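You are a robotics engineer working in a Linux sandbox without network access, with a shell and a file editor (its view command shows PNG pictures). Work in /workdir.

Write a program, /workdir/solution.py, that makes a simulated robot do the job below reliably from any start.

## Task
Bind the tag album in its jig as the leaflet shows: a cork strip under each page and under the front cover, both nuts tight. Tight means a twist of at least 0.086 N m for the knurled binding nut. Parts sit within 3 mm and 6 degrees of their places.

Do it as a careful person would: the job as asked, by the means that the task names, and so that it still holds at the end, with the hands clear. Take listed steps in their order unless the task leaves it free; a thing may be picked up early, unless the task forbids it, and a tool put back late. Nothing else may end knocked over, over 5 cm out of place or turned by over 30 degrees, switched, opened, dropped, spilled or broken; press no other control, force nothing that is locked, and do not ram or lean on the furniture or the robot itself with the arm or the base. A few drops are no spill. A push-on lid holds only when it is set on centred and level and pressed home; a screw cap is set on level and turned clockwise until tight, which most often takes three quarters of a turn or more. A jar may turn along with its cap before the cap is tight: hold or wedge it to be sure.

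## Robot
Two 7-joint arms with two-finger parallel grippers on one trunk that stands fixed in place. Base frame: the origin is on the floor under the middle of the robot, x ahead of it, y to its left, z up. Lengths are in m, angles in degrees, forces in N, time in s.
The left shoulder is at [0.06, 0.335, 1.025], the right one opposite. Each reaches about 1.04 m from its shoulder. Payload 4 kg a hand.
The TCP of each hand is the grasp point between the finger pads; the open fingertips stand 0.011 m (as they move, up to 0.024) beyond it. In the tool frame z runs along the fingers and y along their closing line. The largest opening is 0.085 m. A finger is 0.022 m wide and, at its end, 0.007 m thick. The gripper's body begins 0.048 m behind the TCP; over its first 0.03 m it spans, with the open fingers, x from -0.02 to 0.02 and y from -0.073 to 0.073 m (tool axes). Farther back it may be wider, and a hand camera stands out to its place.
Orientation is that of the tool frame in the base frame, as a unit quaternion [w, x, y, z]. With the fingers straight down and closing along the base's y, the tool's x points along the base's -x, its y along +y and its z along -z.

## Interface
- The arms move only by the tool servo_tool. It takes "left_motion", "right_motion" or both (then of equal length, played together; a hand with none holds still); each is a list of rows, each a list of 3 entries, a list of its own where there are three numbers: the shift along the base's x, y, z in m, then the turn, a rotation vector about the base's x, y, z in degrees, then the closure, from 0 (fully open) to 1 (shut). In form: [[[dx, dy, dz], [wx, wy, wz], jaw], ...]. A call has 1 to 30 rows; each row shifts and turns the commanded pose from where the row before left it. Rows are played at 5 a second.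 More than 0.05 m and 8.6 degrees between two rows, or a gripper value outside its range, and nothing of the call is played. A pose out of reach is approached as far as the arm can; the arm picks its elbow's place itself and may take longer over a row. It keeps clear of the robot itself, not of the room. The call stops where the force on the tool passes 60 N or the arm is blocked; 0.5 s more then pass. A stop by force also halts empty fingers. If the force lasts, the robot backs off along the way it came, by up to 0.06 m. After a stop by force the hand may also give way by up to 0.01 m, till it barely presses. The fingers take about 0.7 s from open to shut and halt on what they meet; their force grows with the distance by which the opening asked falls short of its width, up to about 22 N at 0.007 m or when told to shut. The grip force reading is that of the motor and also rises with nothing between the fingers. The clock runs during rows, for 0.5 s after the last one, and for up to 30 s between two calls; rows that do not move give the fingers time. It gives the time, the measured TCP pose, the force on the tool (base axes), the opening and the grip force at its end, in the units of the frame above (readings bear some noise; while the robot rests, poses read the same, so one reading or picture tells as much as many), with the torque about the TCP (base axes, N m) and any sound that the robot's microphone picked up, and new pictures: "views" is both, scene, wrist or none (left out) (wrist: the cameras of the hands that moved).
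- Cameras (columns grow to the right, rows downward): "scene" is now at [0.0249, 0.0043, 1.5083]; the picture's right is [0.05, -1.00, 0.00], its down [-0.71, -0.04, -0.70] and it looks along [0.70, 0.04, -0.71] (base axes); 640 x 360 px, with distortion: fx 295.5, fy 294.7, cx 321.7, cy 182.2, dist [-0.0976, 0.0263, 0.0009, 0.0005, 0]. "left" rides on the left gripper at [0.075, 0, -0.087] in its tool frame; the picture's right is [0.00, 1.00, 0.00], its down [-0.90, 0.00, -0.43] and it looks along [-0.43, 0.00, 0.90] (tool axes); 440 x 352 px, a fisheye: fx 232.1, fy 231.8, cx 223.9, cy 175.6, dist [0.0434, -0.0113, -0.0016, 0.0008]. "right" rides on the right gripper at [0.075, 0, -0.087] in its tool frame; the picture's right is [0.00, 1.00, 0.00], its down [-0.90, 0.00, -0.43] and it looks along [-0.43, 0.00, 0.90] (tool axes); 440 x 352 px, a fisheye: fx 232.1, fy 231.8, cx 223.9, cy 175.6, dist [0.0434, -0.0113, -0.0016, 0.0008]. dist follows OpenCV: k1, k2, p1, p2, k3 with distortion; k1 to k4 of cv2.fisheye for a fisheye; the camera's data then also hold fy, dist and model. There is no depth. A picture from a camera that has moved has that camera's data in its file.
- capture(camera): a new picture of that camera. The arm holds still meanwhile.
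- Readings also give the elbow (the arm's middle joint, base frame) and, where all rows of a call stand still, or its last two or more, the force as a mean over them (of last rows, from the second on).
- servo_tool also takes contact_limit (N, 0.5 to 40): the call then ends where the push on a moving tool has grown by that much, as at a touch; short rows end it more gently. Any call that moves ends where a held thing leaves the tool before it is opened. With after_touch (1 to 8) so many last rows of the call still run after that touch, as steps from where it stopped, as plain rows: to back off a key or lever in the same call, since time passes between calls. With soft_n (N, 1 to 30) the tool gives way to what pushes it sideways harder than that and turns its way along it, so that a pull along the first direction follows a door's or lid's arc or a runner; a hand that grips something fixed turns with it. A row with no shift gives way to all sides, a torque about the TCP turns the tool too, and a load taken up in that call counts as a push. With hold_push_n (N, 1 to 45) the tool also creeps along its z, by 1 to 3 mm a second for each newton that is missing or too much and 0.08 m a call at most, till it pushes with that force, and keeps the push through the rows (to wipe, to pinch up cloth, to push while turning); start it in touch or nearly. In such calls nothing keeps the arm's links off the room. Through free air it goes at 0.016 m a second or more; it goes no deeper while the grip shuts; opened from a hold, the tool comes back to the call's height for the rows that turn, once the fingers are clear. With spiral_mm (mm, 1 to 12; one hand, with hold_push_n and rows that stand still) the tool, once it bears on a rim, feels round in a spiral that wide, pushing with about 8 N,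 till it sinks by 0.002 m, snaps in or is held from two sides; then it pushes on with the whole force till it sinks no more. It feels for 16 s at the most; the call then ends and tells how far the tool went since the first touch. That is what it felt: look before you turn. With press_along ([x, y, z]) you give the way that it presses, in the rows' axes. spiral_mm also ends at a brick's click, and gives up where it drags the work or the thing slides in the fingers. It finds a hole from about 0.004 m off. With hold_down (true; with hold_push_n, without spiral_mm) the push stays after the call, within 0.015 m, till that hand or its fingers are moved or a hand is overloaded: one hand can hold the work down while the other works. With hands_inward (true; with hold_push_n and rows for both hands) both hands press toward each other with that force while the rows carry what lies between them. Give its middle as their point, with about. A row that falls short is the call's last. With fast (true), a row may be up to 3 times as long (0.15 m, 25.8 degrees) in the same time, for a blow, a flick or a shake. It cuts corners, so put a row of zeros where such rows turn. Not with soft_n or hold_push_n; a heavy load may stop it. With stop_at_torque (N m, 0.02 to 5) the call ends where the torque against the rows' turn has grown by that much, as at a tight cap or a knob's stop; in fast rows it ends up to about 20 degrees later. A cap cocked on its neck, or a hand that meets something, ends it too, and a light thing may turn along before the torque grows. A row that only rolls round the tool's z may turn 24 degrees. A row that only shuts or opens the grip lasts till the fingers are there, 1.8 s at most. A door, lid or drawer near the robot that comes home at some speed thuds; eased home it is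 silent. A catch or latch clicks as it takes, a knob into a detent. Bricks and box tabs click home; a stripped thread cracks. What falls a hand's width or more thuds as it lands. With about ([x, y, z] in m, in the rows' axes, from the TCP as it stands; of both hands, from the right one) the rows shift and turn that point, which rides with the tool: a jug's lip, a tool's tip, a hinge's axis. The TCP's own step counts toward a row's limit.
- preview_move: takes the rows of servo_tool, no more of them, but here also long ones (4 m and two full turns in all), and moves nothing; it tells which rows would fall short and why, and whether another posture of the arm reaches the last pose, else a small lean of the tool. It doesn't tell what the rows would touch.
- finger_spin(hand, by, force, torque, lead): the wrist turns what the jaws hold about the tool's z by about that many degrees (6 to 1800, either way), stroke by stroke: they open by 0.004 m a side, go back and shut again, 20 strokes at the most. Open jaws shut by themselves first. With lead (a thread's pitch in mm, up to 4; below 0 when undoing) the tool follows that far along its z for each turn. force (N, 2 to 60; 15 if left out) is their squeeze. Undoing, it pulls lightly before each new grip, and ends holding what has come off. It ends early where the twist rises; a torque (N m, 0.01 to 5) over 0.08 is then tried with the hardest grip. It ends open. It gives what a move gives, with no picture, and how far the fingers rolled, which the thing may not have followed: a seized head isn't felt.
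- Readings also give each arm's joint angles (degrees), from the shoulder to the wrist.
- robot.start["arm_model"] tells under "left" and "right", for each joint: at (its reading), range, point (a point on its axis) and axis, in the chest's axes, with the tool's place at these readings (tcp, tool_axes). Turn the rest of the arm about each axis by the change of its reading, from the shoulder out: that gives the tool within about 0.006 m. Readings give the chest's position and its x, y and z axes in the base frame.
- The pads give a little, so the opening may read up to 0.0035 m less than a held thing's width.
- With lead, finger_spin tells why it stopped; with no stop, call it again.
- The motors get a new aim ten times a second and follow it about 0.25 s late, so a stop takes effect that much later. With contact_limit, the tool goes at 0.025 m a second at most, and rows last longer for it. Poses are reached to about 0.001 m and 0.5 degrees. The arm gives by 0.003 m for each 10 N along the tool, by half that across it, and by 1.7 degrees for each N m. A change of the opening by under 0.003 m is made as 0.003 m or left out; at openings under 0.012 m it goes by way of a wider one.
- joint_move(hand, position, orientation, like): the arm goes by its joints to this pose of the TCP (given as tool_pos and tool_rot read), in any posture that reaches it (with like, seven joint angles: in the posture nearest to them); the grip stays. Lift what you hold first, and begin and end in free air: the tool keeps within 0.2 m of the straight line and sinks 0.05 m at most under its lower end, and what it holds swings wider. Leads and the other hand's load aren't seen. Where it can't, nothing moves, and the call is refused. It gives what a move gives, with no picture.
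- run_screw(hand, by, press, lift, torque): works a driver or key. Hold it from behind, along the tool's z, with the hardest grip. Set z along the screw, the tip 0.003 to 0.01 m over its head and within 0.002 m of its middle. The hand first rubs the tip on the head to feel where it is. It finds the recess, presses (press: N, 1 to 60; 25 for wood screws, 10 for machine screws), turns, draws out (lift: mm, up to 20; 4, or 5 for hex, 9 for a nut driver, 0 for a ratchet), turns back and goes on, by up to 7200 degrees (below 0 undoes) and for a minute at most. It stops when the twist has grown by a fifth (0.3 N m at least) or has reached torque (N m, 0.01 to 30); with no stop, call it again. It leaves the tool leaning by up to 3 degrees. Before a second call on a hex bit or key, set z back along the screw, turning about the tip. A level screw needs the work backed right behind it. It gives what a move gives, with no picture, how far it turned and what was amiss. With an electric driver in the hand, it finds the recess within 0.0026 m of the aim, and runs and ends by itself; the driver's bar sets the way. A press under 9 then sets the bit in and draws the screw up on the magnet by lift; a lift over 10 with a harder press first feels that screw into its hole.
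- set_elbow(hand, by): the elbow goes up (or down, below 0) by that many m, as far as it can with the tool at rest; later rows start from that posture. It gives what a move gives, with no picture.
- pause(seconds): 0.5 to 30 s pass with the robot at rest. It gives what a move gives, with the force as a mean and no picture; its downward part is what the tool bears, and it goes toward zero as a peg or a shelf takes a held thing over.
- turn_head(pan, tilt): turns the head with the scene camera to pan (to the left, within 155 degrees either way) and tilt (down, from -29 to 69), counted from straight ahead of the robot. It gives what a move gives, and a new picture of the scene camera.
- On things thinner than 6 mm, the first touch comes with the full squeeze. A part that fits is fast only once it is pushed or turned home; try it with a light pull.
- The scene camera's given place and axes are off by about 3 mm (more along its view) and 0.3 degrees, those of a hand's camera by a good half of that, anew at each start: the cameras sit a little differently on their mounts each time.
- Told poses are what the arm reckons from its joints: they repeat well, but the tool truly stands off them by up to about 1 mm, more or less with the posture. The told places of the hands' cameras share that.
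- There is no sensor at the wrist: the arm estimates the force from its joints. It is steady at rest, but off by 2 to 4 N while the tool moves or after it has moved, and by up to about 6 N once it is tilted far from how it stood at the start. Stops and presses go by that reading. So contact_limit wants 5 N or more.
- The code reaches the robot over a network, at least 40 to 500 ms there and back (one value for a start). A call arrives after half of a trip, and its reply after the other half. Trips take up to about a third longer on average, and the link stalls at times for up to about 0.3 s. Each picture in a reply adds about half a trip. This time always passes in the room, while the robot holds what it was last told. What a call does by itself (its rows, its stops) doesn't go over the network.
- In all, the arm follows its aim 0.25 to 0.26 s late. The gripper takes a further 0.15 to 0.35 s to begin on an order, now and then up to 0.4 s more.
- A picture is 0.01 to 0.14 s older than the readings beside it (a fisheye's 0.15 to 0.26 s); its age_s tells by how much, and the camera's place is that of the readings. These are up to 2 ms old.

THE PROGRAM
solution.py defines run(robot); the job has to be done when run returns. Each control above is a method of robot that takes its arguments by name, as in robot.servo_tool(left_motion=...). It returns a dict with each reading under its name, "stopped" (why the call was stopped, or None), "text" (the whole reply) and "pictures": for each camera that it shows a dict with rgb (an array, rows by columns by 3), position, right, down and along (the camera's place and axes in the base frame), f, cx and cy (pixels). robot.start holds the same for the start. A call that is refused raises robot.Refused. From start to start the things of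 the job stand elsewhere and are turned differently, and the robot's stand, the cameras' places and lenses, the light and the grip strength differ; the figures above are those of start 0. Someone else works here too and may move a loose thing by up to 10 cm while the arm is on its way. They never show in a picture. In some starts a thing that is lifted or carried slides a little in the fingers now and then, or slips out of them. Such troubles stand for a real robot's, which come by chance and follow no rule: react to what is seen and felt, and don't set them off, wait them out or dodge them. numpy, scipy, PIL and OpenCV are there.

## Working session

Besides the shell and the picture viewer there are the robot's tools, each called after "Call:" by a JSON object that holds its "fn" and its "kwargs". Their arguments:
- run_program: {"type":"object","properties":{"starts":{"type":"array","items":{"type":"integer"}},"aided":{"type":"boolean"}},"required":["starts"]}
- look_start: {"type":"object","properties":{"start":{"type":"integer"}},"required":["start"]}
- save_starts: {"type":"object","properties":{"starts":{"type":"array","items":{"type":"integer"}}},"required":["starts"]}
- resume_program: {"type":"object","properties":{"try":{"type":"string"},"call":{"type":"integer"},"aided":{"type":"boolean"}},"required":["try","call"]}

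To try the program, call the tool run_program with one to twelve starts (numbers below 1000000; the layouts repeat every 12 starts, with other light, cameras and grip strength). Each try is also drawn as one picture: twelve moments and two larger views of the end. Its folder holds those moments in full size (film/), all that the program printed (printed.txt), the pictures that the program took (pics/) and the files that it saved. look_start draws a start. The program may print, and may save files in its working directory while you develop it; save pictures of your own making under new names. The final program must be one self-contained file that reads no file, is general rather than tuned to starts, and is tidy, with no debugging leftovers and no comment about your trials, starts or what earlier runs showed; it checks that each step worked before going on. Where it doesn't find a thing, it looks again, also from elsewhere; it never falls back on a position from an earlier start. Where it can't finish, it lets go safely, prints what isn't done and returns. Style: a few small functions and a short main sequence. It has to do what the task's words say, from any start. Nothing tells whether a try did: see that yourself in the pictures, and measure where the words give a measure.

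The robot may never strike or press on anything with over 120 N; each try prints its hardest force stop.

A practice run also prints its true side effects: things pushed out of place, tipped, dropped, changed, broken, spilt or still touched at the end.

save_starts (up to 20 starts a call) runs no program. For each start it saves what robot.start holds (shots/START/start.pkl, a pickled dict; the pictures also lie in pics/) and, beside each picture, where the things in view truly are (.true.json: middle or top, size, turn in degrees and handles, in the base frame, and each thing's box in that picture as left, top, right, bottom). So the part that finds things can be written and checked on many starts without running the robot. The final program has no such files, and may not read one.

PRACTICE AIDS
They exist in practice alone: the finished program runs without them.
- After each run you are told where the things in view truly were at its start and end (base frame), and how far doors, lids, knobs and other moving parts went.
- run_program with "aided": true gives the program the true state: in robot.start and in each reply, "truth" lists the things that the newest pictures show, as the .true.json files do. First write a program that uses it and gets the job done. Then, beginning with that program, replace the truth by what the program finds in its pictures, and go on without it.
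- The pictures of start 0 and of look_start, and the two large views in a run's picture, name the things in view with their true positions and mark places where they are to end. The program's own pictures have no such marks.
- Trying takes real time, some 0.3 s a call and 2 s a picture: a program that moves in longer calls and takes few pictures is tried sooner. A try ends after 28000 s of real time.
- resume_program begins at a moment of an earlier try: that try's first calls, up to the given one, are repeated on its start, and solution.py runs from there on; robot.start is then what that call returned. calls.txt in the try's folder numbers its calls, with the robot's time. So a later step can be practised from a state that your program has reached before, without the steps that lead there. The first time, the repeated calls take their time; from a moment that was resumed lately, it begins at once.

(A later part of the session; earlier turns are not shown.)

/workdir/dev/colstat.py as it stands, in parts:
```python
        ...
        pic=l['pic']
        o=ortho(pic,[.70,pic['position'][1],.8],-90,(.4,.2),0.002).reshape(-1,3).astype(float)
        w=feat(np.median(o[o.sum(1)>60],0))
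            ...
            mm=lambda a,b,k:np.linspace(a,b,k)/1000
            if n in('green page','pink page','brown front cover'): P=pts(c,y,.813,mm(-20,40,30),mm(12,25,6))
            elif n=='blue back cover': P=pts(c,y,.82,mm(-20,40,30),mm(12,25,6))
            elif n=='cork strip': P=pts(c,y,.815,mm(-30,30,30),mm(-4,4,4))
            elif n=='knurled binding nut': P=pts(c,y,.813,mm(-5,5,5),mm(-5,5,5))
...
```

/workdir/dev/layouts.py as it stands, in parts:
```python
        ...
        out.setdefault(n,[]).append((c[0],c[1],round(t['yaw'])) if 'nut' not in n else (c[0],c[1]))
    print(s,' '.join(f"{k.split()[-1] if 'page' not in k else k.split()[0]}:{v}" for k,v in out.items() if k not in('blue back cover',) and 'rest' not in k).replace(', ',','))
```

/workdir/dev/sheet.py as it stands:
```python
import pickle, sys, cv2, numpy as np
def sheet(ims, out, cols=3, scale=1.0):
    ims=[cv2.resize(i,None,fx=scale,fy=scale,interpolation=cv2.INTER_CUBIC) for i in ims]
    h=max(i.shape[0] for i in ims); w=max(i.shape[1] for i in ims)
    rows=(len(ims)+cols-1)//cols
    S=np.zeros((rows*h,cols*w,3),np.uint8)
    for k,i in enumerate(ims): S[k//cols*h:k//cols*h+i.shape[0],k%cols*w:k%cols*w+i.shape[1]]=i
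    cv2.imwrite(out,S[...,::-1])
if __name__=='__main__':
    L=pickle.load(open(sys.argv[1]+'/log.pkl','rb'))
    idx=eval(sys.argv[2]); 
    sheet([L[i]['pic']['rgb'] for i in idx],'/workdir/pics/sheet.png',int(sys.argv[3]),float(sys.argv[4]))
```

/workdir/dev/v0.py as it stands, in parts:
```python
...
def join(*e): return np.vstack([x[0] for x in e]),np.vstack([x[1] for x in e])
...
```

View /workdir/pics/sheet.png

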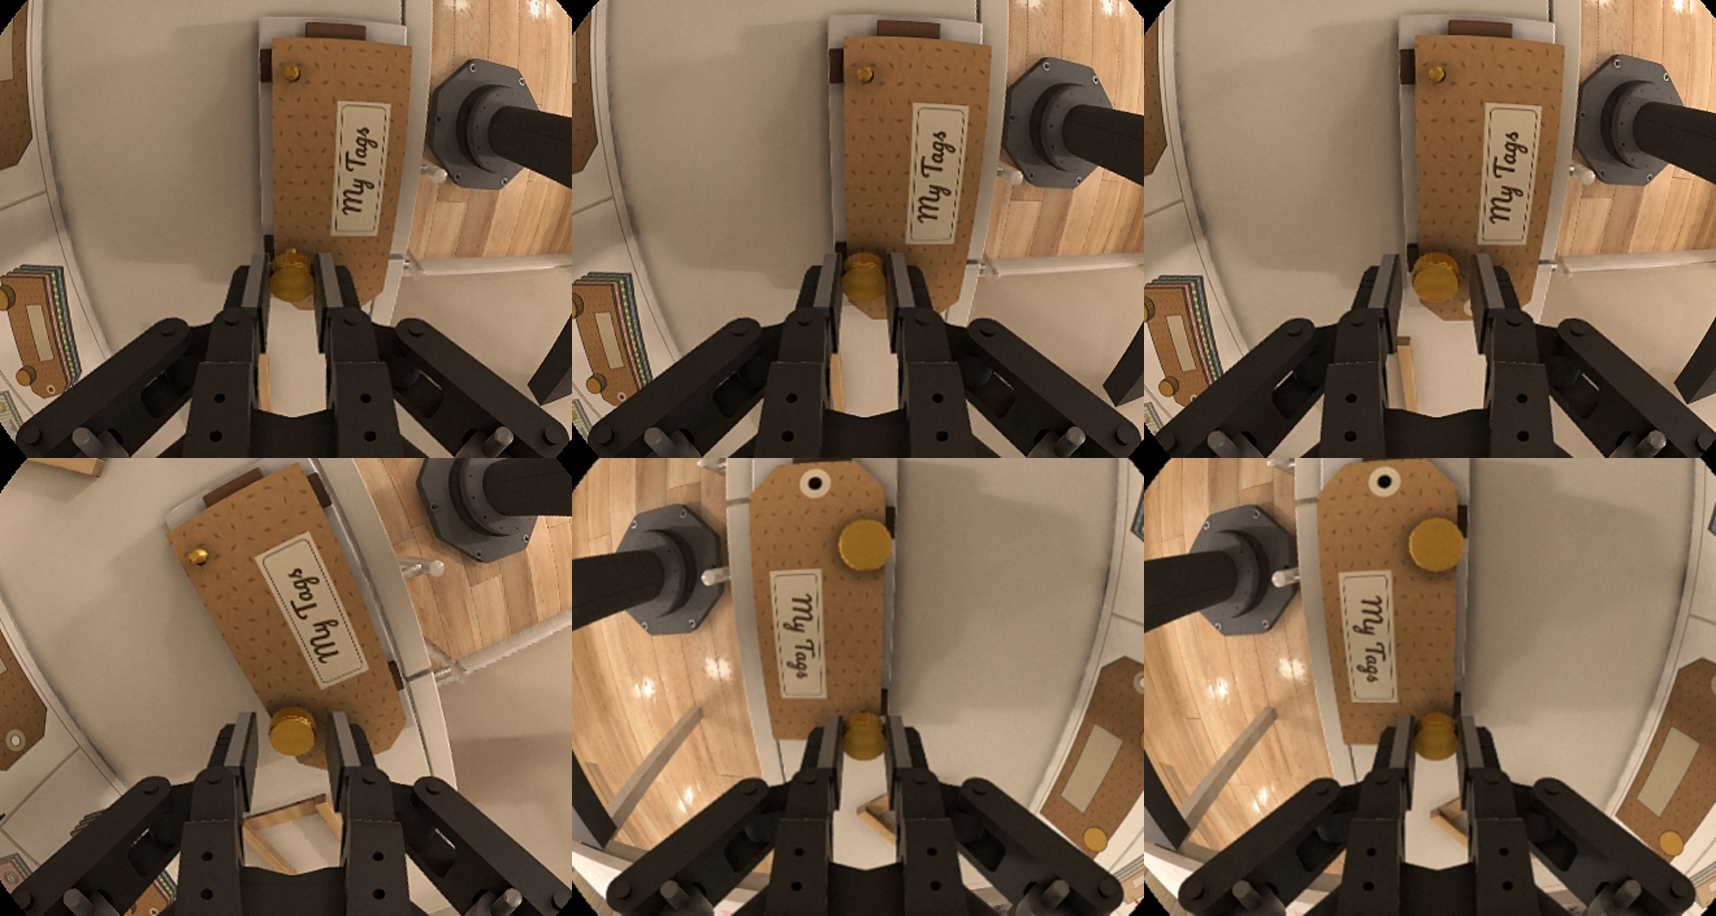

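```bash
mkdir -p /workdir/src; cd /workdir; cat > src/a_vision.py <<'E'
"""Bind the tag album in its jig.

Poses are 4 x 4 matrices in the base frame, in metres. The frame of a part lies in the
middle of its underside, with x along its length. Drawings of parts are in millimetres.
"""
import cv2
import numpy as np
from scipy.ndimage import gaussian_filter1d
from scipy.spatial.transform import Rotation

MM = 0.001


# ---------------------------------------------------------------- geometry

def pose(x=0.0, y=0.0, z=0.0, yaw=0.0):
    frame = np.eye(4)
    frame[:3, :3] = Rotation.from_euler('z', yaw, degrees=True).as_matrix()
    frame[:3, 3] = x, y, z
    return frame


def turn(x=0.0, y=0.0, z=0.0):
    frame = np.eye(4)
    frame[:3, :3] = Rotation.from_rotvec([x, y, z], degrees=True).as_matrix()
    return frame


def place(frame, points):
    return np.asarray(points) @ frame[:3, :3].T + frame[:3, 3]


def heading(frame):
    return np.degrees(np.arctan2(-frame[0, 1], frame[1, 1]))


def tilt(frame):
    return np.degrees(np.arccos(min(1.0, abs(frame[2, 2]))))


def wrap(angle, period=360):
    return (angle + period / 2) % period - period / 2


def apart(a, b):
    return np.hypot(*(a[:2, 3] - b[:2, 3]))


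def box(x0, y0, x1, y1):
    return [(x1, y1), (x0, y1), (x0, y0), (x1, y0)]


def circle(x, y, radius):
    angles = np.linspace(0, 2 * np.pi, 16, endpoint=False)
    return np.c_[x + radius * np.cos(angles), y + radius * np.sin(angles)] + 0.0


def edge_points(polygon, height):
    """Points along a counter-clockwise polygon, each with its outward normal."""
    corners, rows = np.array(polygon, float), []
    for start, end in zip(corners, np.roll(corners, -1, axis=0)):
        length = np.linalg.norm(end - start)
        along = (end - start) / length
        steps = np.linspace(1.5, length - 1.5, int(length / 1.5)) if length > 5 else [length / 2]
        rows += [[*(start + along * s) * MM, height * MM, along[1], -along[0], 0] for s in steps]
    return np.array(rows)


# ---------------------------------------------------------------- the parts

class Shape:
    """A flat part: its outline, the marks on its top, and the tint of what lies between them.

    A tint is (log red/green, log blue/green), counted from the tint of the work top.
    """

    def __init__(self, name, outline, height, tint, marks=(), period=360, spread=(0.06, 0.08)):
        self.name, self.tint, self.spread, self.period = name, tint, spread, period
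        self.outline, self.marks = np.array(outline, float), [np.array(m, float) for m in marks]
        self.height = height * MM
        self.length, self.width = np.ptp(self.outline, axis=0) * MM
        self.edges = np.vstack([edge_points(p, height) for p in [outline, *marks]])
        self.rim = np.arange(len(self.edges)) < len(edge_points(outline, height))

    def stencil(self, yaw, cell):
        """Weights that reward the part's tint inside the outline and punish it just outside."""
        half = int((np.hypot(self.length, self.width) / 2 + 8 * MM) / cell)
        to_cells = pose(yaw=yaw)[:2, :2].T * MM / cell

        def filled(polygons):
            canvas = np.zeros((2 * half + 1, 2 * half + 1), np.uint8)
            for polygon in polygons:
                corners = np.round((polygon @ to_cells + half) * 16).astype(np.int32)
                cv2.fillPoly(canvas, [corners], 1, shift=4)
            return canvas

        body = filled([self.outline])
        inside = body & ~filled(self.marks)
        outside = cv2.dilate(body, np.ones((3, 3), np.uint8), iterations=round(5 * MM / cell)) & ~inside
        return (inside / inside.sum() - outside / outside.sum()).astype(np.float32)


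TAG = [(65, 28), (-53, 28), (-65, 16), (-65, -16), (-53, -28), (65, -28)]
POSTS = [(-30, 20), (50, 20)]
HOLES = [circle(x, y, 3) for x, y in POSTS]
EYELET = [circle(-56, 0, 6.2), circle(-56, 0, 2.55)]
PHOTO = [[(20.9, 9.6), (-13.0, 7.3), (-11.4, -24.6), (23.4, -22.4)],
         [(-9.0, -21.7), (20.4, -19.3), (14.2, -11.3), (9.2, -14.4), (0.2, -6.7), (-9.2, -16.6)]]
LABEL = [box(-20.2, -20.1, 40, 2)]

BACK = Shape('back cover', TAG, 3, (-0.20, 0.17), EYELET + PHOTO, spread=(0.09, 0.09))
GREEN = Shape('green page', TAG, 3, (-0.16, -0.16), HOLES + EYELET + PHOTO, spread=(0.07, 0.08))
PINK = Shape('pink page', TAG, 3, (0.20, 0.07), HOLES + EYELET + PHOTO)
FRONT = Shape('front cover', TAG, 3, (0.18, -0.32), HOLES + EYELET + LABEL)
STRIP = Shape('cork strip', box(-52, -7.5, 52, 7.5), 5, (0.24, -0.35),
              [circle(-40, 0, 3), circle(40, 0, 3)], period=180)
NUT = Shape('nut', circle(0, 0, 10.1), 13, (0.19, -0.78), period=1, spread=(0.09, 0.2))


# ---------------------------------------------------------------- seeing

def tints(rgb):
    smooth = cv2.GaussianBlur(rgb.astype(np.float32), (0, 0), 1.2) + 4
    return np.log(smooth[..., [0, 2]] / smooth[..., [1]])


class View:
    """A picture of a hand camera, with the means to look up places of the room in it."""

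    def __init__(self, picture, tool, gap, offset, neutral):
        self.picture, self.tool, self.gap = picture, tool, gap
        self.rgb = picture['rgb'].astype(np.float32)
        self.tints = tints(picture['rgb']) - neutral
        self.axes = np.array([picture['right'], picture['down'], picture['along']])
        self.origin = np.array(picture['position']) + tool[:3, :3] @ offset

    def project(self, points):
        x, y, z = np.moveaxis((points - self.origin) @ self.axes.T, -1, 0)
        radius = np.hypot(x, y) + 1e-12
        angle = np.arctan2(radius, z)
        scale = angle * np.polyval([*self.picture['dist'][::-1], 1], angle ** 2) / radius
        return np.stack([self.picture['f'] * scale * x + self.picture['cx'],
                         self.picture['fy'] * scale * y + self.picture['cy']], axis=-1)

    def sample(self, image, points):
        pixels = self.project(points).astype(np.float32)
        return cv2.remap(image, pixels[..., 0], pixels[..., 1], cv2.INTER_CUBIC,
                         borderMode=cv2.BORDER_REPLICATE)

    def sees(self, points):
        """Which points lie inside the picture and are not hidden by the hand."""
        middle = np.array(self.rgb.shape[1::-1]) / 2
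        pixels = self.project(points) - middle
        seen = (np.abs(pixels) < middle - 4).all(-1) & (np.linalg.norm(pixels, axis=-1) < 240)
        to_tool = np.linalg.inv(self.tool)
        eye = place(to_tool, self.origin)
        rays = place(to_tool, points) - eye
        for x, z, y in ((0.012, fingertip(self.gap) + MM, self.gap / 2 - MM),
                        (-0.012, fingertip(self.gap) + MM, self.gap / 2 - MM),
                        (0.02, -0.025, self.gap / 4), (0.02, -0.045, 0)):
            share = (x - eye[0]) / np.minimum(rays[..., 0], -1e-9)
            crossing = eye + share[..., None] * rays
            seen &= ~((share < 1.02) & (crossing[..., 2] < z) & (np.abs(crossing[..., 1]) > y))
        return seen

    def likeness(self, shape):
        return np.exp(-0.5 * (((self.tints - shape.tint) / shape.spread) ** 2).sum(-1)).astype(np.float32)


def fingertip(gap):
    """How far the fingertips stand beyond the TCP at this opening."""
    return np.interp(gap, [0, 0.0125, 0.0343, 0.0554, 0.0683, 0.085],
                     [0.0235, 0.0238, 0.0226, 0.0194, 0.0163, 0.0107])


def plan(centre, half, z, cell):
    """A level grid of points round a centre; its columns run along x, its rows along y."""
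    xs, ys = (np.arange(-h, h + cell / 2, cell) + c for c, h in zip(centre, half))
    return np.stack([*np.meshgrid(xs, ys), np.full((len(ys), len(xs)), z)], axis=-1)


def sightings(view, shape, centre, half, z, cell=1.5 * MM):
    """Rough poses at which the shape may lie at about this height, the likeliest first."""
    grid = plan(centre, np.add(half, shape.length / 2 + 10 * MM), z + shape.height, cell)
    tinted = view.sample(view.likeness(shape), grid) * view.sees(grid)
    yaws = np.arange(0, shape.period, 4)
    scores = np.array([cv2.filter2D(tinted, -1, shape.stencil(yaw, cell), borderType=cv2.BORDER_CONSTANT)
                       for yaw in yaws])
    best = scores.max(0) * (np.abs(grid[..., :2] - centre) <= half).all(-1)
    found = []
    while best.max() > 0.22 and len(found) < 6:
        row, column = np.unravel_index(best.argmax(), best.shape)
        found.append(pose(*grid[row, column, :2], z, yaws[scores[:, row, column].argmax()]))
        cv2.circle(best, (int(column), int(row)), int(0.9 * shape.width / cell), 0, -1)
    return found


def silhouette(view, shape, frame):
    """The shape's edge points; where a side wall faces the camera, its foot takes the top's place."""
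    points, normals = shape.edges[:, :3].copy(), shape.edges[:, 3:]
    eye = place(np.linalg.inv(frame), view.origin)
    points[shape.rim & (((eye - points) * normals).sum(1) > 0), 2] = 0
    return points, normals


def nearest_edges(view, points, normals, reach):
    """For each point, the place of the clearest edge along its normal, and that edge's contrast."""
    steps = np.arange(-reach - MM, reach + MM, 0.1 * MM)
    colours = view.sample(view.rgb, points[:, None] + steps[:, None] * normals[:, None])
    slopes = np.linalg.norm(gaussian_filter1d(colours, 2.5, axis=1, order=1), axis=2)
    peaks = (slopes >= np.roll(slopes, 1, 1)) & (slopes >= np.roll(slopes, -1, 1)) & (np.abs(steps) <= reach)
    weighted = peaks * slopes * np.exp(-(steps / reach) ** 2)
    chosen = weighted.argmax(1)
    rows = np.arange(len(points))
    contrast = (peaks * slopes / (np.linalg.norm(colours, axis=2) + 20))[rows, chosen] * 10
    return points + steps[chosen, None] * normals, contrast


def nudged(frame, step):
    return frame @ pose(*step[:3] * MM) @ turn(*step[3:])


def fit(view, shape, guess, slack, reaches=(3.5, 2.0, 1.2, 1.0)):
    """Lay the shape's edges on those of the picture.

    The slack tells how far the guess may be off (mm along, then degrees about its axes).
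    Gives the pose and the share of the edge points in view that met an edge.
    """
    step = np.zeros(6)
    for reach in reaches:
        frame = nudged(guess, step)
        points, normals = silhouette(view, shape, frame)
        seen = view.sees(place(frame, points))
        if seen.mean() < 0.4:
            return guess, 0.0
        points, normals = points[seen], normals[seen] @ frame[:3, :3].T
        world = place(frame, points)
        edges, contrast = nearest_edges(view, world, normals, reach * MM)
        along = view.project(world + np.cross(frame[:3, 2], normals) * 0.1 * MM) - view.project(world)
        across = along[:, ::-1] * [1, -1] / np.linalg.norm(along, axis=1, keepdims=True)
        targets, clear = view.project(edges), contrast > 0.04

        def misses(trial):
            return ((view.project(place(nudged(guess, trial), points)) - targets) * across).sum(1)

        slopes = np.array([misses(step + 0.01 * axis) - misses(step) for axis in np.eye(6)]).T / 0.01
        prior = np.diag(1 / np.square(slack))
        for width in np.array([1.0, 0.7, 0.5, 0.4, 0.4]) * reach:
            miss = misses(step)
            weighted = slopes.T * (clear / (1 + (miss / width) ** 2) ** 2)
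            step = step - np.linalg.solve(weighted @ slopes + prior, weighted @ miss + prior @ step)
    return nudged(guess, step), np.mean(clear & (np.abs(misses(step)) < 0.8))
E
cat > dev/t1.py <<'E'
import sys,pickle,time
sys.path.insert(0,'src')
from a_vision import *
def tool_of(st,h):
    q=st[h+'_tool_rot']; T=np.eye(4); T[:3,:3]=Rotation.from_quat([*q[1:],q[0]]).as_matrix(); T[:3,3]=st[h+'_tool_pos']; return T
def neutral_of(rgb):
    t=tints(rgb)[50:170,40:400].reshape(-1,2); c=np.median(t,0)
    for r in (0.1,0.05,0.03,0.03): c=np.median(t[np.linalg.norm(t-c,axis=1)<r],0)
    return c
def mk(e,neutral,offset=np.zeros(3)):
    return View(e['pic'],tool_of(e['state'],e['cam']),e['state'][e['cam']+'_finger_gap'],offset,neutral)
NAMES={BACK:'blue back cover',GREEN:'green page',PINK:'pink page',FRONT:'brown front cover',STRIP:'cork strip',NUT:'knurled binding nut'}
if __name__=='__main__':
  for s in eval(sys.argv[1]):
    L=pickle.load(open(f'runs/005_start{s}/log.pkl','rb'))
    truth={}
    for e in L:
        for t in e['truth']:
            if 'yaw' in t: truth[(t['name'],tuple(t['centre']))]=t
    for idx,shapes in ((1,(GREEN,PINK,FRONT,STRIP,NUT)),(2,(BACK,NUT)),(4,(STRIP,FRONT,NUT))):
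        e=L[idx]; v=mk(e,neutral_of(e['pic']['rgb']))
        out=[]
        for sh in shapes:
            z={BACK:0.817,NUT:0.8}.get(sh,0.81)
            t0=time.time()
            for g in sightings(v,sh,np.array([0.70,e['pic']['position'][1]]),(0.17,0.22),z):
                T,q=fit(v,sh,g,(5,5,5,1,1,5))
                c=min([t for t in truth.values() if t['name']==NAMES[sh]],key=lambda t:np.hypot(*(T[:2,3]-t['centre'][:2])))
                d=(T[:2,3]-c['centre'][:2])/MM
                if np.abs(d).max()<15: out.append(f"{sh.name[:5]} q{q:.2f} ({d[0]:.0f},{d[1]:.0f},{(T[2,3]-z)/MM:.1f}) {wrap(heading(T)-c['yaw'],sh.period):.0f}")
                else: out.append(f"X{sh.name[:5]} q{q:.2f} at {T[0,3]:.2f},{T[1,3]:.2f},{(T[2,3]-z)/MM:.0f}")
        print(s,idx,' | '.join(out))
E
time python3 dev/t1.py "range(12)"
```

```text
0 1 green q0.91 (0,1,-0.3) -1 | Xgreen q0.33 at 0.75,0.32,3 | pink  q0.95 (-0,0,-0.2) -0 | Xpink  q0.33 at 0.61,0.20,-1 | Xpink  q0.16 at 0.66,0.16,0 | front q0.97 (-0,1,0.1) -0 | Xfront q0.42 at 0.67,0.25,-2 | Xfront q0.26 at 0.78,0.27,-0 | Xcork  q0.26 at 0.71,0.26,0 | Xcork  q0.26 at 0.73,0.26,0 | Xcork  q0.34 at 0.70,0.26,2 | Xcork  q0.28 at 0.68,0.26,2 | Xcork  q0.27 at 0.74,0.26,-1 | Xcork  q0.56 at 0.85,0.09,-0 | nut q0.81 (1,1,0.1) 0 | nut q0.62 (1,5,1.5) 0 | Xnut q0.88 at 0.67,0.38,0
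0 2 back  q0.97 (-1,-0,-0.0) -0 | Xback  q0.26 at 0.76,0.05,2 | nut q0.88 (-0,-0,0.2) -0 | nut q1.00 (0,-0,-0.1) 0 | Xnut q0.17 at 0.86,-0.14,-0
0 4 cork  q0.92 (3,1,1.0) -0 | cork  q0.89 (2,1,0.8) -1 | Xcork  q0.63 at 0.75,-0.21,0 | cork  q0.98 (3,1,0.2) -1 | Xcork  q0.48 at 0.75,-0.16,-2 | Xcork  q0.67 at 0.75,-0.26,-1 | Xfront q0.25 at 0.85,-0.05,1
1 1 green q0.86 (-0,0,-0.4) 0 | Xgreen q0.35 at 0.70,0.34,-2 | Xgreen q0.27 at 0.62,0.34,-5 | pink  q0.91 (-0,-1,0.9) 0 | Xpink  q0.34 at 0.57,0.21,1 | Xpink  q0.16 at 0.62,0.17,1 | front q0.95 (-1,-1,0.9) 0 | Xfront q0.39 at 0.83,0.14,-1 | Xfront q0.49 at 0.62,0.26,-3 | Xcork  q0.17 at 0.66,0.28,3 | Xcork  q0.41 at 0.84,0.11,-0 | Xcork  q0.45 at 0.85,0.12,0 | Xcork  q0.24 at 0.68,0.28,1 | Xcork  q0.38 at 0.84,0.16,1 | Xcork  q0.32 at 0.84,0.10,2 | nut q0.81 (0,-1,0.8) 0 | Xnut q0.88 at 0.61,0.39,-0
1 2 back  q0.96 (-1,-1,2.3) -0 | Xback  q0.29 at 0.76,0.05,5 | nut q0.94 (-1,-1,-0.9) 0 | nut q0.94 (0,-0,-0.6) 0 | Xnut q0.08 at 0.87,-0.14,0 | Xnut q0.67 at 0.86,0.21,2
1 4 cork  q0.88 (3,2,-1.3) -0 | cork  q0.86 (2,2,-1.3) -0 | Xcork  q0.59 at 0.68,-0.13,0 | cork  q0.51 (15,9,-1.5) -2 | cork  q0.95 (3,3,-3.3) -0 | cork  q0.59 (-10,-5,-0.1) -1 | Xfront q0.36 at 0.84,-0.05,0 | Xnut q0.27 at 0.87,-0.08,1
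2 1 green q0.83 (5,2,-0.4) -0 | pink  q0.82 (3,0,2.2) -0 | front q0.94 (3,0,2.2) -0 | Xfront q0.43 at 0.84,0.10,-2 | Xcork  q0.19 at 0.70,0.27,-0 | Xcork  q0.40 at 0.85,0.12,-0 | Xcork  q0.16 at 0.72,0.28,0 | Xcork  q0.55 at 0.85,0.07,1 | Xcork  q0.25 at 0.68,0.28,3 | Xcork  q0.61 at 0.86,0.09,1 | Xnut q0.75 at 0.67,0.40,-0
2 2 back  q0.74 (3,0,3.2) -1 | nut q0.88 (3,0,-0.4) 0 | nut q0.94 (4,0,-0.7) 0 | Xnut q0.25 at 0.85,-0.18,2
2 4 nut q0.50 (1,-0,1.9) -0
3 1 green q0.85 (2,2,1.5) -0 | pink  q0.89 (2,2,1.3) -0 | Xpink  q0.24 at 0.63,0.19,-2 | front q0.94 (1,1,2.3) -0 | Xcork  q0.15 at 0.74,0.24,0 | Xcork  q0.14 at 0.75,0.24,0 | Xcork  q0.31 at 0.72,0.24,2 | Xcork  q0.17 at 0.71,0.24,2 | Xcork  q0.14 at 0.76,0.23,-1 | Xcork  q0.12 at 0.69,0.25,-0 | Xnut q0.69 at 0.71,0.36,-0
3 2 back  q0.90 (1,2,4.2) -0 | Xback  q0.27 at 0.82,0.05,1 | nut q0.88 (2,2,0.7) -0 | nut q0.94 (3,2,0.2) -0
3 4 cork  q0.86 (1,-1,1.0) -0 | cork  q0.90 (0,-1,1.0) -0 | cork  q0.90 (1,-1,-1.2) -0 | Xcork  q0.57 at 0.74,-0.17,1 | cork  q0.59 (-14,-3,1.7) -0 | cork  q0.58 (-14,-1,-0.8) 2
4 1 green q0.84 (3,1,1.6) -0 | pink  q0.82 (3,0,0.8) 0 | Xpink  q0.29 at 0.59,0.17,1 | Xpink  q0.10 at 0.64,0.12,1 | Xpink  q0.17 at 0.72,0.12,1 | front q0.92 (3,1,1.7) 0 | Xfront q0.46 at 0.84,0.06,1 | Xfront q0.17 at 0.76,0.24,1 | Xfront q0.42 at 0.65,0.22,-0 | Xcork  q0.14 at 0.69,0.23,1 | Xcork  q0.53 at 0.86,0.05,1 | Xcork  q0.11 at 0.70,0.23,1 | Xcork  q0.43 at 0.86,0.07,0 | Xcork  q0.39 at 0.85,0.08,0 | Xcork  q0.25 at 0.67,0.23,2 | Xnut q0.81 at 0.65,0.35,-0
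4 2 back  q0.85 (2,1,2.8) -0 | nut q1.00 (4,0,-0.4) 0 | nut q1.00 (3,1,-0.2) 0 | Xnut q0.08 at 0.86,-0.12,-1
4 4 cork  q0.92 (0,0,-0.2) -1 | cork  q0.89 (0,0,-0.3) -0 | cork  q0.93 (-0,1,-0.1) -0 | Xcork  q0.61 at 0.67,-0.17,1 | Xcork  q0.61 at 0.68,-0.22,-1 | cork  q0.62 (15,2,0.4) -0 | Xfront q0.48 at 0.83,-0.11,2 | Xfront q0.25 at 0.86,-0.05,1 | Xnut q0.69 at 0.86,-0.05,2
5 1 green q0.86 (-0,-1,1.9) 0 | pink  q0.91 (0,-2,1.5) 0 | front q0.97 (-1,-1,1.4) 1 | Xcork  q0.26 at 0.62,0.22,0 | Xcork  q0.16 at 0.64,0.22,1 | Xcork  q0.29 at 0.60,0.22,5 | Xcork  q0.32 at 0.59,0.22,2 | Xcork  q0.33 at 0.77,0.05,-0 | Xcork  q0.24 at 0.64,0.23,-1 | nut q0.75 (1,-1,0.9) 0 | Xnut q0.69 at 0.57,0.33,0
5 2 back  q0.92 (-1,-3,2.8) -0 | nut q0.94 (-1,-2,-1.0) 0 | Xnut q0.56 at 0.79,-0.17,1 | Xnut q0.62 at 0.78,-0.02,1 | Xnut q0.62 at 0.79,0.06,1
5 4 cork  q0.85 (1,3,1.8) 0 | cork  q0.86 (2,4,0.4) 1 | Xcork  q0.46 at 0.64,-0.17,-1 | cork  q0.91 (2,4,1.8) 1 | Xcork  q0.57 at 0.66,-0.21,-2 | cork  q0.58 (-12,0,-1.1) 3 | Xfront q0.47 at 0.78,-0.16,0 | Xnut q0.31 at 0.80,-0.21,0 | Xnut q0.69 at 0.80,-0.09,2 | nut q0.33 (3,1,0.0) 0
6 1 green q0.93 (1,1,2.9) -1 | pink  q0.96 (0,-1,3.8) -0 | Xpink  q0.31 at 0.63,0.21,1 | front q0.97 (1,-1,3.7) -0 | Xcork  q0.33 at 0.74,0.25,-1 | Xcork  q0.29 at 0.72,0.26,4 | Xcork  q0.26 at 0.70,0.27,1 | Xcork  q0.28 at 0.75,0.25,-0 | Xcork  q0.43 at 0.77,0.29,1 | Xcork  q0.31 at 0.69,0.29,-0 | nut q0.56 (2,-1,0.7) 0 | Xnut q0.94 at 0.71,0.38,-1
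6 2 back  q0.95 (1,-2,4.2) -0 | Xback  q0.43 at 0.81,0.05,-0 | nut q0.69 (2,-2,0.6) 0 | nut q0.94 (2,-0,-0.3) 0
6 4 cork  q0.87 (-0,-2,-1.4) 1 | cork  q0.82 (-0,-2,-1.5) 0 | cork  q0.54 (14,-5,-0.7) 0 | cork  q0.91 (0,-2,-2.0) 0 | cork  q0.57 (-15,1,-0.6) 1 | cork  q0.50 (14,-6,0.3) -0 | nut q0.62 (1,-6,0.5) 0
7 1 green q0.95 (0,1,5.0) -1 | Xgreen q0.39 at 0.74,0.26,1 | pink  q0.91 (-1,-0,4.1) -0 | Xpink  q0.26 at 0.60,0.14,-0 | front q0.97 (-0,0,4.7) -0 | Xfront q0.40 at 0.85,0.06,-1 | Xcork  q0.43 at 0.86,0.07,0 | Xcork  q0.28 at 0.70,0.20,2 | Xcork  q0.51 at 0.87,0.05,1 | Xcork  q0.21 at 0.71,0.20,-1 | Xcork  q0.38 at 0.86,0.09,1 | Xcork  q0.27 at 0.68,0.20,0 | Xnut q0.75 at 0.67,0.32,0
7 2 back  q0.95 (-1,-0,5.8) 0 | Xback  q0.30 at 0.76,0.00,4 | nut q0.69 (-1,-1,0.6) 0 | nut q0.94 (-0,-2,0.5) -0
7 4 cork  q0.94 (2,-1,-1.8) 0 | cork  q0.94 (1,-0,-3.0) 0 | cork  q0.92 (2,1,-3.0) 1 | Xcork  q0.66 at 0.71,-0.25,-2 | cork  q0.62 (15,-4,0.5) -0 | Xcork  q0.62 at 0.72,-0.21,-2 | Xfront q0.51 at 0.83,-0.12,3 | nut q0.56 (3,-4,0.9) 0 | nut q0.62 (2,-3,0.6) 0 | Xnut q0.31 at 0.86,-0.05,1
8 1 green q0.91 (3,-1,3.1) 0 | pink  q0.94 (3,-2,1.7) 0 | Xpink  q0.29 at 0.66,0.15,2 | front q0.98 (3,-1,2.9) 0 | Xfront q0.50 at 0.71,0.20,-5 | Xcork  q0.33 at 0.75,0.22,-0 | Xcork  q0.31 at 0.77,0.22,-1 | Xcork  q0.31 at 0.73,0.22,4 | Xcork  q0.27 at 0.72,0.22,0 | Xcork  q0.39 at 0.77,0.25,1 | Xcork  q0.24 at 0.78,0.22,0 | Xnut q0.75 at 0.70,0.33,-1
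8 2 back  q0.98 (2,0,5.1) -1 | Xback  q0.38 at 0.81,0.05,3 | nut q0.94 (3,-2,0.2) 0 | nut q0.94 (3,0,-0.1) 0
8 4 cork  q0.95 (1,2,-1.8) -0 | cork  q0.87 (0,2,-1.4) -0 | cork  q0.97 (1,2,-1.6) -0 | cork  q0.62 (13,11,-1.7) -0 | cork  q0.64 (13,12,-3.2) -0 | cork  q0.62 (13,11,-2.6) -0 | nut q0.50 (-0,-1,0.9) 0
9 1 green q0.82 (1,1,2.1) -1 | pink  q0.83 (1,-0,1.7) -1 | front q0.96 (0,1,2.9) -1 | Xcork  q0.53 at 0.80,0.06,2 | Xcork  q0.47 at 0.80,0.07,1 | Xcork  q0.13 at 0.63,0.24,0 | Xcork  q0.28 at 0.61,0.24,4 | Xcork  q0.44 at 0.81,0.08,1 | Xcork  q0.15 at 0.64,0.24,-0 | nut q0.56 (-0,3,2.2) -0 | Xnut q0.56 at 0.58,0.36,0 | Xnut q0.50 at 0.82,0.07,1
9 2 back  q0.96 (1,-0,3.0) -1 | Xback  q0.29 at 0.71,0.05,3 | nut q0.94 (0,-1,-0.4) 0 | nut q0.94 (0,-1,0.6) 0 | Xnut q0.62 at 0.79,-0.09,1 | Xnut q0.56 at 0.82,0.14,1
9 4 cork  q0.92 (-0,1,0.3) -0 | cork  q0.84 (-1,0,1.6) -1 | cork  q0.92 (-0,0,0.8) 0 | cork  q0.52 (13,-3,0.5) -1 | cork  q0.59 (13,-2,0.1) -1 | cork  q0.60 (14,-3,0.5) 0 | Xfront q0.58 at 0.76,-0.09,-2 | Xnut q0.50 at 0.78,-0.13,1
10 1 green q0.88 (3,1,4.2) -0 | pink  q0.90 (3,0,2.4) 0 | front q0.93 (3,1,3.3) -0 | Xcork  q0.12 at 0.76,0.22,0 | Xcork  q0.19 at 0.74,0.22,3 | Xcork  q0.12 at 0.77,0.22,1 | Xcork  q0.15 at 0.72,0.23,2 | Xcork  q0.09 at 0.78,0.22,0 | Xcork  q0.22 at 0.71,0.23,-0 | Xnut q0.62 at 0.71,0.34,-0
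10 2 back  q0.89 (2,1,5.9) -0 | nut q0.94 (4,-0,0.2) 0 | nut q0.94 (3,2,-0.6) 0
10 4 cork  q0.95 (1,1,-2.8) -0 | cork  q0.89 (2,2,-3.0) -0 | cork  q0.95 (2,1,-3.4) -0 | Xcork  q0.59 at 0.72,-0.16,-0 | Xcork  q0.58 at 0.73,-0.21,-1 | cork  q0.57 (-13,-0,-1.4) 0 | nut q0.56 (1,-3,0.7) 0
11 1 green q0.89 (3,2,5.3) -0 | pink  q0.76 (3,-0,0.7) 0 | Xpink  q0.25 at 0.60,0.10,-1 | front q0.92 (2,2,2.6) -0 | Xcork  q0.25 at 0.69,0.18,-1 | Xcork  q0.13 at 0.71,0.18,-1 | Xcork  q0.29 at 0.67,0.18,6 | Xcork  q0.14 at 0.65,0.18,-0 | Xcork  q0.19 at 0.72,0.18,-0 | Xcork  q0.18 at 0.64,0.18,-1 | Xnut q0.75 at 0.63,0.29,-0
11 2 back  q0.88 (2,2,5.3) 0 | Xback  q0.44 at 0.76,0.00,3 | nut q0.81 (3,2,0.5) 0 | nut q0.81 (3,2,-0.4) 0 | Xnut q0.44 at 0.86,-0.16,2
11 4 nut q0.50 (0,2,1.5) 0
real	0m32.332s
user	0m31.154s
sys	0m1.387s
```

```bash
cd /workdir; cat > dev/t2.py <<'E'
import sys,pickle
sys.path.insert(0,'dev'); sys.path.insert(0,'src')
from t1 import *
from sheet import sheet
def draw(v,sh,T,half=40,k=5,dots=True):
    c=v.project(place(T,[0,0,sh.height/2])).astype(int); 
    x0,y0=max(0,c[0]-half),max(0,c[1]-half)
    im=cv2.resize(v.picture['rgb'][y0:y0+2*half,x0:x0+2*half],None,fx=k,fy=k,interpolation=cv2.INTER_CUBIC)
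    P=place(T,silhouette(v,sh,T)[0])
    for uv,s in zip(v.project(P),v.sees(P)):
        if dots: cv2.circle(im,tuple(((uv-[x0,y0]+0.5)*k-0.5).round().astype(int)),1,(0,255,255) if s else (255,0,0),-1)
    return im
if __name__=='__main__':
    L=pickle.load(open('runs/006_start8/log.pkl','rb'))
    S=pickle.load(open('runs/005_start8/log.pkl','rb'))
    N={'left':neutral_of(S[2]['pic']['rgb']),'right':neutral_of(S[5]['pic']['rgb'])}
    ims=[]
    for e in L[:12]:
        v=mk(e,N[e['cam']])
        t=min([t for t in e['truth'] if 'nut' in t['name']],key=lambda t:np.hypot(*(v.tool[:2,3]-t['centre'][:2])))
        g=pose(*t['centre'][:2],t['foot_top_z'][0])
        T,q=fit(v,NUT,g,(5,5,5,1,1,5))
        print(e['tag'],e['cam'],np.round((T[:3,3]-g[:3,3])/MM,1),round(q,2))
        ims.append(draw(v,NUT,T,35,4))
    sheet(ims,'pics/sheet.png',6,1)
    for e in S[1:3]:
        print([t for t in e['truth'] if 'leaf' in t['name']])
E
python3 dev/t2.py
```

```text
nut view left [ 2.1  0.7 -2.4] 0.88
nut above left [-1.4 -1.1 -1.9] 0.94
nut between left [-1.  -0.3 -1.8] 0.62
nut gripped left [-1.9 -0.9 -2.5] 0.62
nut held left [-1.9  0.2 -1.7] 0.56
nut parked left [ 0.9  0.1 -1.8] 0.88
nut view right [ 0.1  1.3 -1. ] 0.75
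nut above right [ 0.1  0.6 -0.1] 0.62
nut between right [0.6 0.8 0. ] 0.69
nut gripped right [ 0.2  1.  -0.1] 0.79
nut held right [-1.8 -0.5 -0.1] 0.67
nut parked right [-0.6  1.1 -1.6] 0.69
[{'name': 'album leaflet', 'centre': [0.929, -0.008, 0.94], 'size': [0.42, 0.165, 0.279], 'yaw': -92.0, 'tilt': 0, 'foot_top_z': [0.8, 1.079]}]
[{'name': 'album leaflet', 'centre': [0.929, -0.008, 0.94], 'size': [0.42, 0.165, 0.279], 'yaw': -92.0, 'tilt': 0, 'foot_top_z': [0.8, 1.079]}]
```

View /workdir/pics/sheet.png

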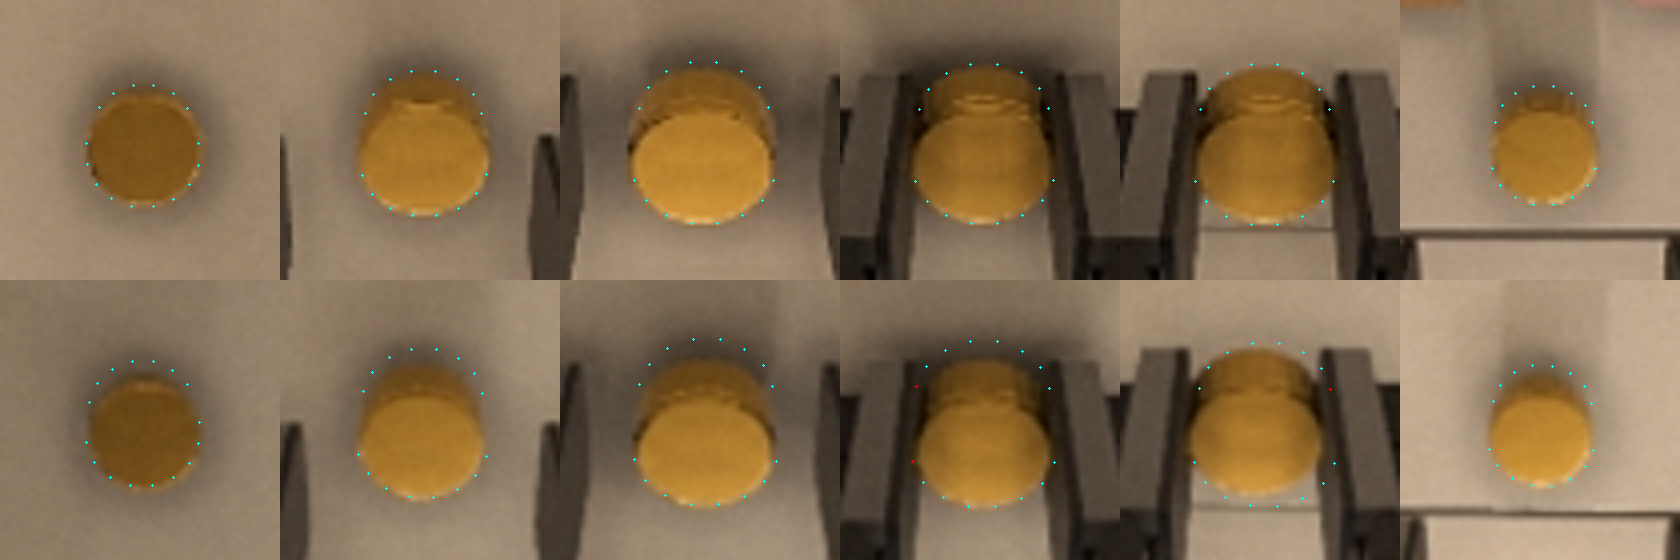

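```bash
cd /workdir; df -h /workdir | tail -1; python3 - <<'E'
s=open('src/a_vision.py').read()
s=s.replace('''def circle(x, y, radius):
    angles = np.linspace(0, 2 * np.pi, 16, endpoint=False)
    return np.c_[x + radius * np.cos(angles), y + radius * np.sin(angles)] + 0.0
''','''def circle(x, y, radius):
    angles = np.linspace(0, 2 * np.pi, max(16, int(4 * radius)), endpoint=False)
    return np.c_[x + radius * np.cos(angles), y + radius * np.sin(angles)]
''')
s=s.replace('''marks=(), period=360, spread=(0.06, 0.08)):''','''marks=(), period=360, spread=(0.06, 0.08), bevel=0):''')
s=s.replace('''        self.height = height * MM
''','''        self.height, self.bevel = height * MM, bevel * MM
''')
s=s.replace('edge_points(p, height) for p','edge_points(p, height - bevel) for p')
s=s.replace("NUT = Shape('nut', circle(0, 0, 10.1), 13, (0.19, -0.78), period=1, spread=(0.09, 0.2))","NUT = Shape('nut', circle(0, 0, 9.9), 13, (0.19, -0.78), period=1, spread=(0.09, 0.2), bevel=1)")
s=s.replace("> 0), 2] = 0\n","> 0), 2] = shape.bevel\n")
s=s.replace('''        self.rgb = picture['rgb'].astype(np.float32)
        self.tints = tints(picture['rgb']) - neutral
''','''        self.tints = tints(picture['rgb']) - neutral
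        balanced = cv2.GaussianBlur(picture['rgb'] / np.exp([neutral[0], 0, neutral[1]]), (0, 0), 0.6)
        self.colours = (balanced @ np.transpose([[0.3, 0.5, 0.2], [2.5, -2.5, 0], [0, -2.5, 2.5]])).astype(np.float32)
''')
s=s.replace("self.rgb.shape[1::-1]","self.colours.shape[1::-1]").replace("view.sample(view.rgb,","view.sample(view.colours,")
s=s.replace("(np.linalg.norm(colours, axis=2) + 20)","(colours[..., 0] + 20)")
open('src/a_vision.py','w').write(s)
E
python3 dev/t2.py; cat > dev/t3.py <<'E'
import sys,pickle
sys.path.insert(0,'dev'); sys.path.insert(0,'src')
from t2 import *
L=pickle.load(open('runs/007_start8/log.pkl','rb'))
S=pickle.load(open('runs/005_start8/log.pkl','rb'))
N={'left':neutral_of(S[2]['pic']['rgb']),'right':neutral_of(S[5]['pic']['rgb'])}
rng=np.random.default_rng(0)
for k,sh in enumerate([STRIP,GREEN,STRIP,PINK,STRIP,FRONT]):
    for e in L[8*k:8*k+8]:
        v=mk(e,N[e['cam']])
        ts=[t for t in e['truth'] if t['name']==NAMES[sh]]
        t=min(ts,key=lambda t:np.linalg.norm(v.tool[:3,3]-t['centre']))
        g=pose(*t['centre'][:2],t['foot_top_z'][0],t['yaw'])
        R=[]
        for i in range(8):
            T,q=fit(v,sh,nudged(g,rng.normal(size=6)*[1.5,1,1,0,0.7,0.7]),(5,5,5,1,2,5))
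            D=np.linalg.inv(g)@T
            R.append([*(D[:3,3]/MM),*Rotation.from_matrix(D[:3,:3]).as_rotvec(degrees=True),q])
            if i==0 or q>qb: Tb,qb=T,q
        R=np.array(R); good=R[:,6]>R[:,6].max()-0.04
        H=np.linalg.inv(v.tool)@Tb
        print(e['tag'][-16:].ljust(16),good.sum(),np.round(R[good].mean(0),2),'sd',np.round(R[good,:3].std(0),2),'hand',np.round(H[:3,3]/MM,1))
E
python3 dev/t3.py
```

```text
/dev/vda        252G  1.6G   80G   2% /
nut view left [ 2.2  0.5 -1.4] 0.97
nut above left [-0.5 -0.8 -0.3] 1.0
nut between left [-1.4  0.  -1.6] 1.0
nut gripped left [-1.6 -0.5 -1.9] 0.92
nut held left [-1.9 -0.  -1.7] 0.97
nut parked left [-0.5 -0.  -4.2] 1.0
nut view right [-2.9  0.7 -5. ] 0.95
nut above right [-4.3  1.  -5. ] 0.9
nut between right [-5.3  0.7 -5.9] 0.85
nut gripped right [-6.2  1.  -6.5] 0.92
nut held right [-5.8  0.9 -6.4] 1.0
nut parked right [-3.4  1.5 -5.3] 0.82
[{'name': 'album leaflet', 'centre': [0.929, -0.008, 0.94], 'size': [0.42, 0.165, 0.279], 'yaw': -92.0, 'tilt': 0, 'foot_top_z': [0.8, 1.079]}]
[{'name': 'album leaflet', 'centre': [0.929, -0.008, 0.94], 'size': [0.42, 0.165, 0.279], 'yaw': -92.0, 'tilt': 0, 'foot_top_z': [0.8, 1.079]}]
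cork strip view  7 [ 0.36  1.44 -2.41 -0.23  0.09 -0.35  0.98] sd [0.02 0.03 0.25] hand [24.2 17.1 67.8]
cork strip above 8 [-0.94  1.64 -2.98  0.   -0.27 -0.32  1.  ] sd [0.05 0.01 0.11] hand [-0.7 -0.6 43.2]
rk strip gripped 7 [-1.87  0.53 -2.87  0.   -0.15  0.11  0.93] sd [0.04 0.   0.07] hand [-0.8  0.1 26.6]
ork strip lifted 8 [-1.52  1.26 -2.73  0.01 -0.48 -0.02  0.96] sd [0.04 0.01 0.11] hand [-0.9 -0.2 26.6]
cork strip hover 8 [-1.22 -0.27 -3.18 -0.02 -0.22 -0.13  0.9 ] sd [0.06 0.01 0.16] hand [-0.8  0.2 26.9]
cork strip on    6 [-1.07  0.33 -3.08 -0.   -0.78 -0.11  0.85] sd [0.03 0.01 0.07] hand [-0.4  0.6 26.2]
cork strip down  5 [-0.66 -0.39 -2.53  0.02 -0.36  0.38  0.83] sd [0.04 0.01 0.11] hand [-0.9  0.7 26. ]
cork strip after 7 [-0.6   0.5  -3.83 -0.02 -0.61  0.3   0.96] sd [0.07 0.01 0.25] hand [-0.8  0.3 67.8]
green page view  3 [ 1.    1.87  4.12  0.19 -0.2   0.19  0.99] sd [0.05 0.01 0.09] hand [-29.2  -2.1  60.2]
green page above 2 [ 1.88  1.17  3.35  0.   -0.23  0.18  0.99] sd [0.   0.   0.01] hand [ 1.3 -1.2 36.5]
een page gripped 2 [ 1.75  0.24  3.77 -0.06  0.02  0.08  0.92] sd [0.01 0.   0.  ] hand [ 2.5 -0.  13.7]
reen page lifted 2 [ 2.4  -0.24  4.29 -0.14  0.43  0.09  0.92] sd [0.   0.   0.01] hand [ 2.2 -0.3 13.9]
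green page hover 1 [ 3.23 -0.03  3.28 -0.11 -1.98 -0.55  0.72] sd [0. 0. 0.] hand [ 2.8 -0.1 15.3]
green page on    2 [ 2.66 -0.23  3.6  -0.09  0.34 -0.1   0.93] sd [0. 0. 0.] hand [ 2.4 -0.3 13.9]
green page down  1 [ 2.72 -0.23  4.27 -0.21  0.29  0.04  0.89] sd [0. 0. 0.] hand [ 2.8 -0.2 13.8]
green page after 3 [ 3.14  1.33  5.38 -0.04  0.04  0.13  0.97] sd [0.   0.   0.01] hand [ 3.3 -0.6 55. ]
cork strip view  8 [-0.69  0.37 -2.36 -0.17 -0.28 -0.2   0.98] sd [0.03 0.02 0.18] hand [22.8 18.8 66.6]
cork strip above 8 [-0.78  0.64 -3.05  0.01 -0.58 -0.36  1.  ] sd [0.04 0.   0.11] hand [ 0.2 -0.6 42.1]
rk strip gripped 6 [-1.26  0.36 -2.9  -0.02 -0.35  0.29  0.91] sd [0.05 0.01 0.08] hand [-1.1 -0.3 26.2]
ork strip lifted 7 [-1.61  0.56 -2.87 -0.04 -0.01 -0.68  0.91] sd [0.06 0.01 0.11] hand [-1.1 -0.2 26.3]
cork strip hover 5 [-0.41 -0.53 -2.45 -0.04  0.22  0.01  0.89] sd [0.04 0.   0.09] hand [-0.3  0.3 26.9]
cork strip on    2 [-0.36 -0.51 -1.97 -0.   -0.44 -0.44  0.89] sd [0.04 0.   0.09] hand [-1.   0.7 25.7]
cork strip down  4 [-0.25  0.29 -2.56 -0.   -0.45 -0.38  0.87] sd [0.06 0.01 0.13] hand [-1.1  0.7 25.8]
cork strip after 2 [-0.13  0.95 -4.44  0.02 -0.71 -0.42  0.93] sd [0.01 0.   0.05] hand [-0.   0.6 45.8]
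pink page view   7 [ 1.24  0.81  4.1  -0.07 -0.31  0.04  0.99] sd [0.01 0.01 0.02] hand [-29.3   0.   61.5]
pink page above  8 [1.65 0.62 3.81 0.03 0.01 0.17 0.98] sd [0.   0.   0.04] hand [ 1.4 -1.1 36.4]
ink page gripped 6 [ 1.67 -0.3   4.16 -0.02  0.05 -0.01  0.91] sd [0.   0.   0.01] hand [ 1.9 -0.  12.2]
pink page lifted 7 [ 1.49 -0.03  4.03  0.15  0.01 -0.03  0.92] sd [0.01 0.   0.01] hand [ 2.3  0.1 12.8]
pink page hover  5 [2.68 0.42 3.76 0.3  0.32 0.07 0.91] sd [0.   0.   0.01] hand [ 2.7 -0.4 12.1]
pink page on     8 [ 2.51  0.93  4.27 -0.01  0.23  0.07  0.92] sd [0.   0.   0.01] hand [ 2.6 -0.5 12.1]
pink page down   6 [ 2.39  0.29  4.17  0.32  0.12 -0.47  0.88] sd [0.   0.01 0.01] hand [ 2.5 -0.5 12.1]
pink page after  7 [ 2.54  0.09  2.71 -0.1  -0.26 -0.59  0.98] sd [0.   0.   0.04] hand [ 2.1 -0.7 48.6]
cork strip view  6 [ 0.64  0.9  -2.4  -0.17 -0.19 -0.18  0.97] sd [0.02 0.03 0.29] hand [24.1 17.4 67.2]
cork strip above 4 [-0.85  1.29 -3.46 -0.02 -0.38 -0.29  0.99] sd [0.08 0.   0.2 ] hand [-2.2 -1.1 43.6]
rk strip gripped 6 [-0.79  1.25 -2.62 -0.01 -0.41  0.07  0.95] sd [0.04 0.01 0.09] hand [-1.  -0.3 26.4]
ork strip lifted 6 [-0.85  1.03 -2.47 -0.01 -0.29  0.04  0.95] sd [0.06 0.01 0.17] hand [-1.  -0.2 26.6]
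cork strip hover 7 [-0.98 -0.14 -3.28 -0.01 -0.12 -0.59  0.9 ] sd [0.02 0.   0.06] hand [-1.2  0.4 26.9]
cork strip on    6 [-1.03 -0.68 -1.67 -0.02 -0.81 -0.05  0.88] sd [0.05 0.01 0.09] hand [-1.   0.6 25.8]
cork strip down  4 [-0.83 -0.47 -2.42  0.01 -0.16 -0.24  0.82] sd [0.11 0.02 0.22] hand [-1.2  0.6 26.8]
cork strip after 5 [-0.97 -0.17 -2.66  0.   -0.4  -0.2   0.94] sd [0.07 0.01 0.18] hand [-1.   0.3 52.4]
front cover view 8 [ 2.06  0.95  3.65 -0.29 -0.17  0.23  0.99] sd [0.01 0.01 0.03] hand [-27.8  -3.1  62.7]
ront cover above 5 [ 2.03  0.46  3.3  -0.12 -0.11  0.22  0.99] sd [0.01 0.   0.01] hand [ 1.8 -0.9 36.5]
nt cover gripped 7 [ 2.14  0.9   3.98  0.01  0.08 -0.47  0.91] sd [0.01 0.   0.01] hand [ 1.6 -0.5 13.9]
ont cover lifted 4 [ 1.8   0.24  3.91 -0.42  0.5  -0.48  0.91] sd [0.   0.   0.01] hand [ 1.7 -0.3 14.4]
ront cover hover 6 [ 2.52 -0.19  4.43 -0.44  0.43 -0.1   0.94] sd [0.   0.   0.01] hand [ 2.1 -0.2 14.3]
n front cover on 5 [ 2.72 -0.11  3.55 -0.17 -0.09 -0.05  0.88] sd [0.01 0.   0.02] hand [ 2.1  0.1 14.2]
front cover down 2 [ 2.47  0.53  3.82 -0.45  0.33 -0.03  0.84] sd [0.   0.01 0.02] hand [ 1.9 -0.3 14.5]
ront cover after 6 [ 2.74 -0.19  4.03 -0.29  0.05 -0.12  0.97] sd [0.01 0.   0.01] hand [ 1.  -0.2 39.8]
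```

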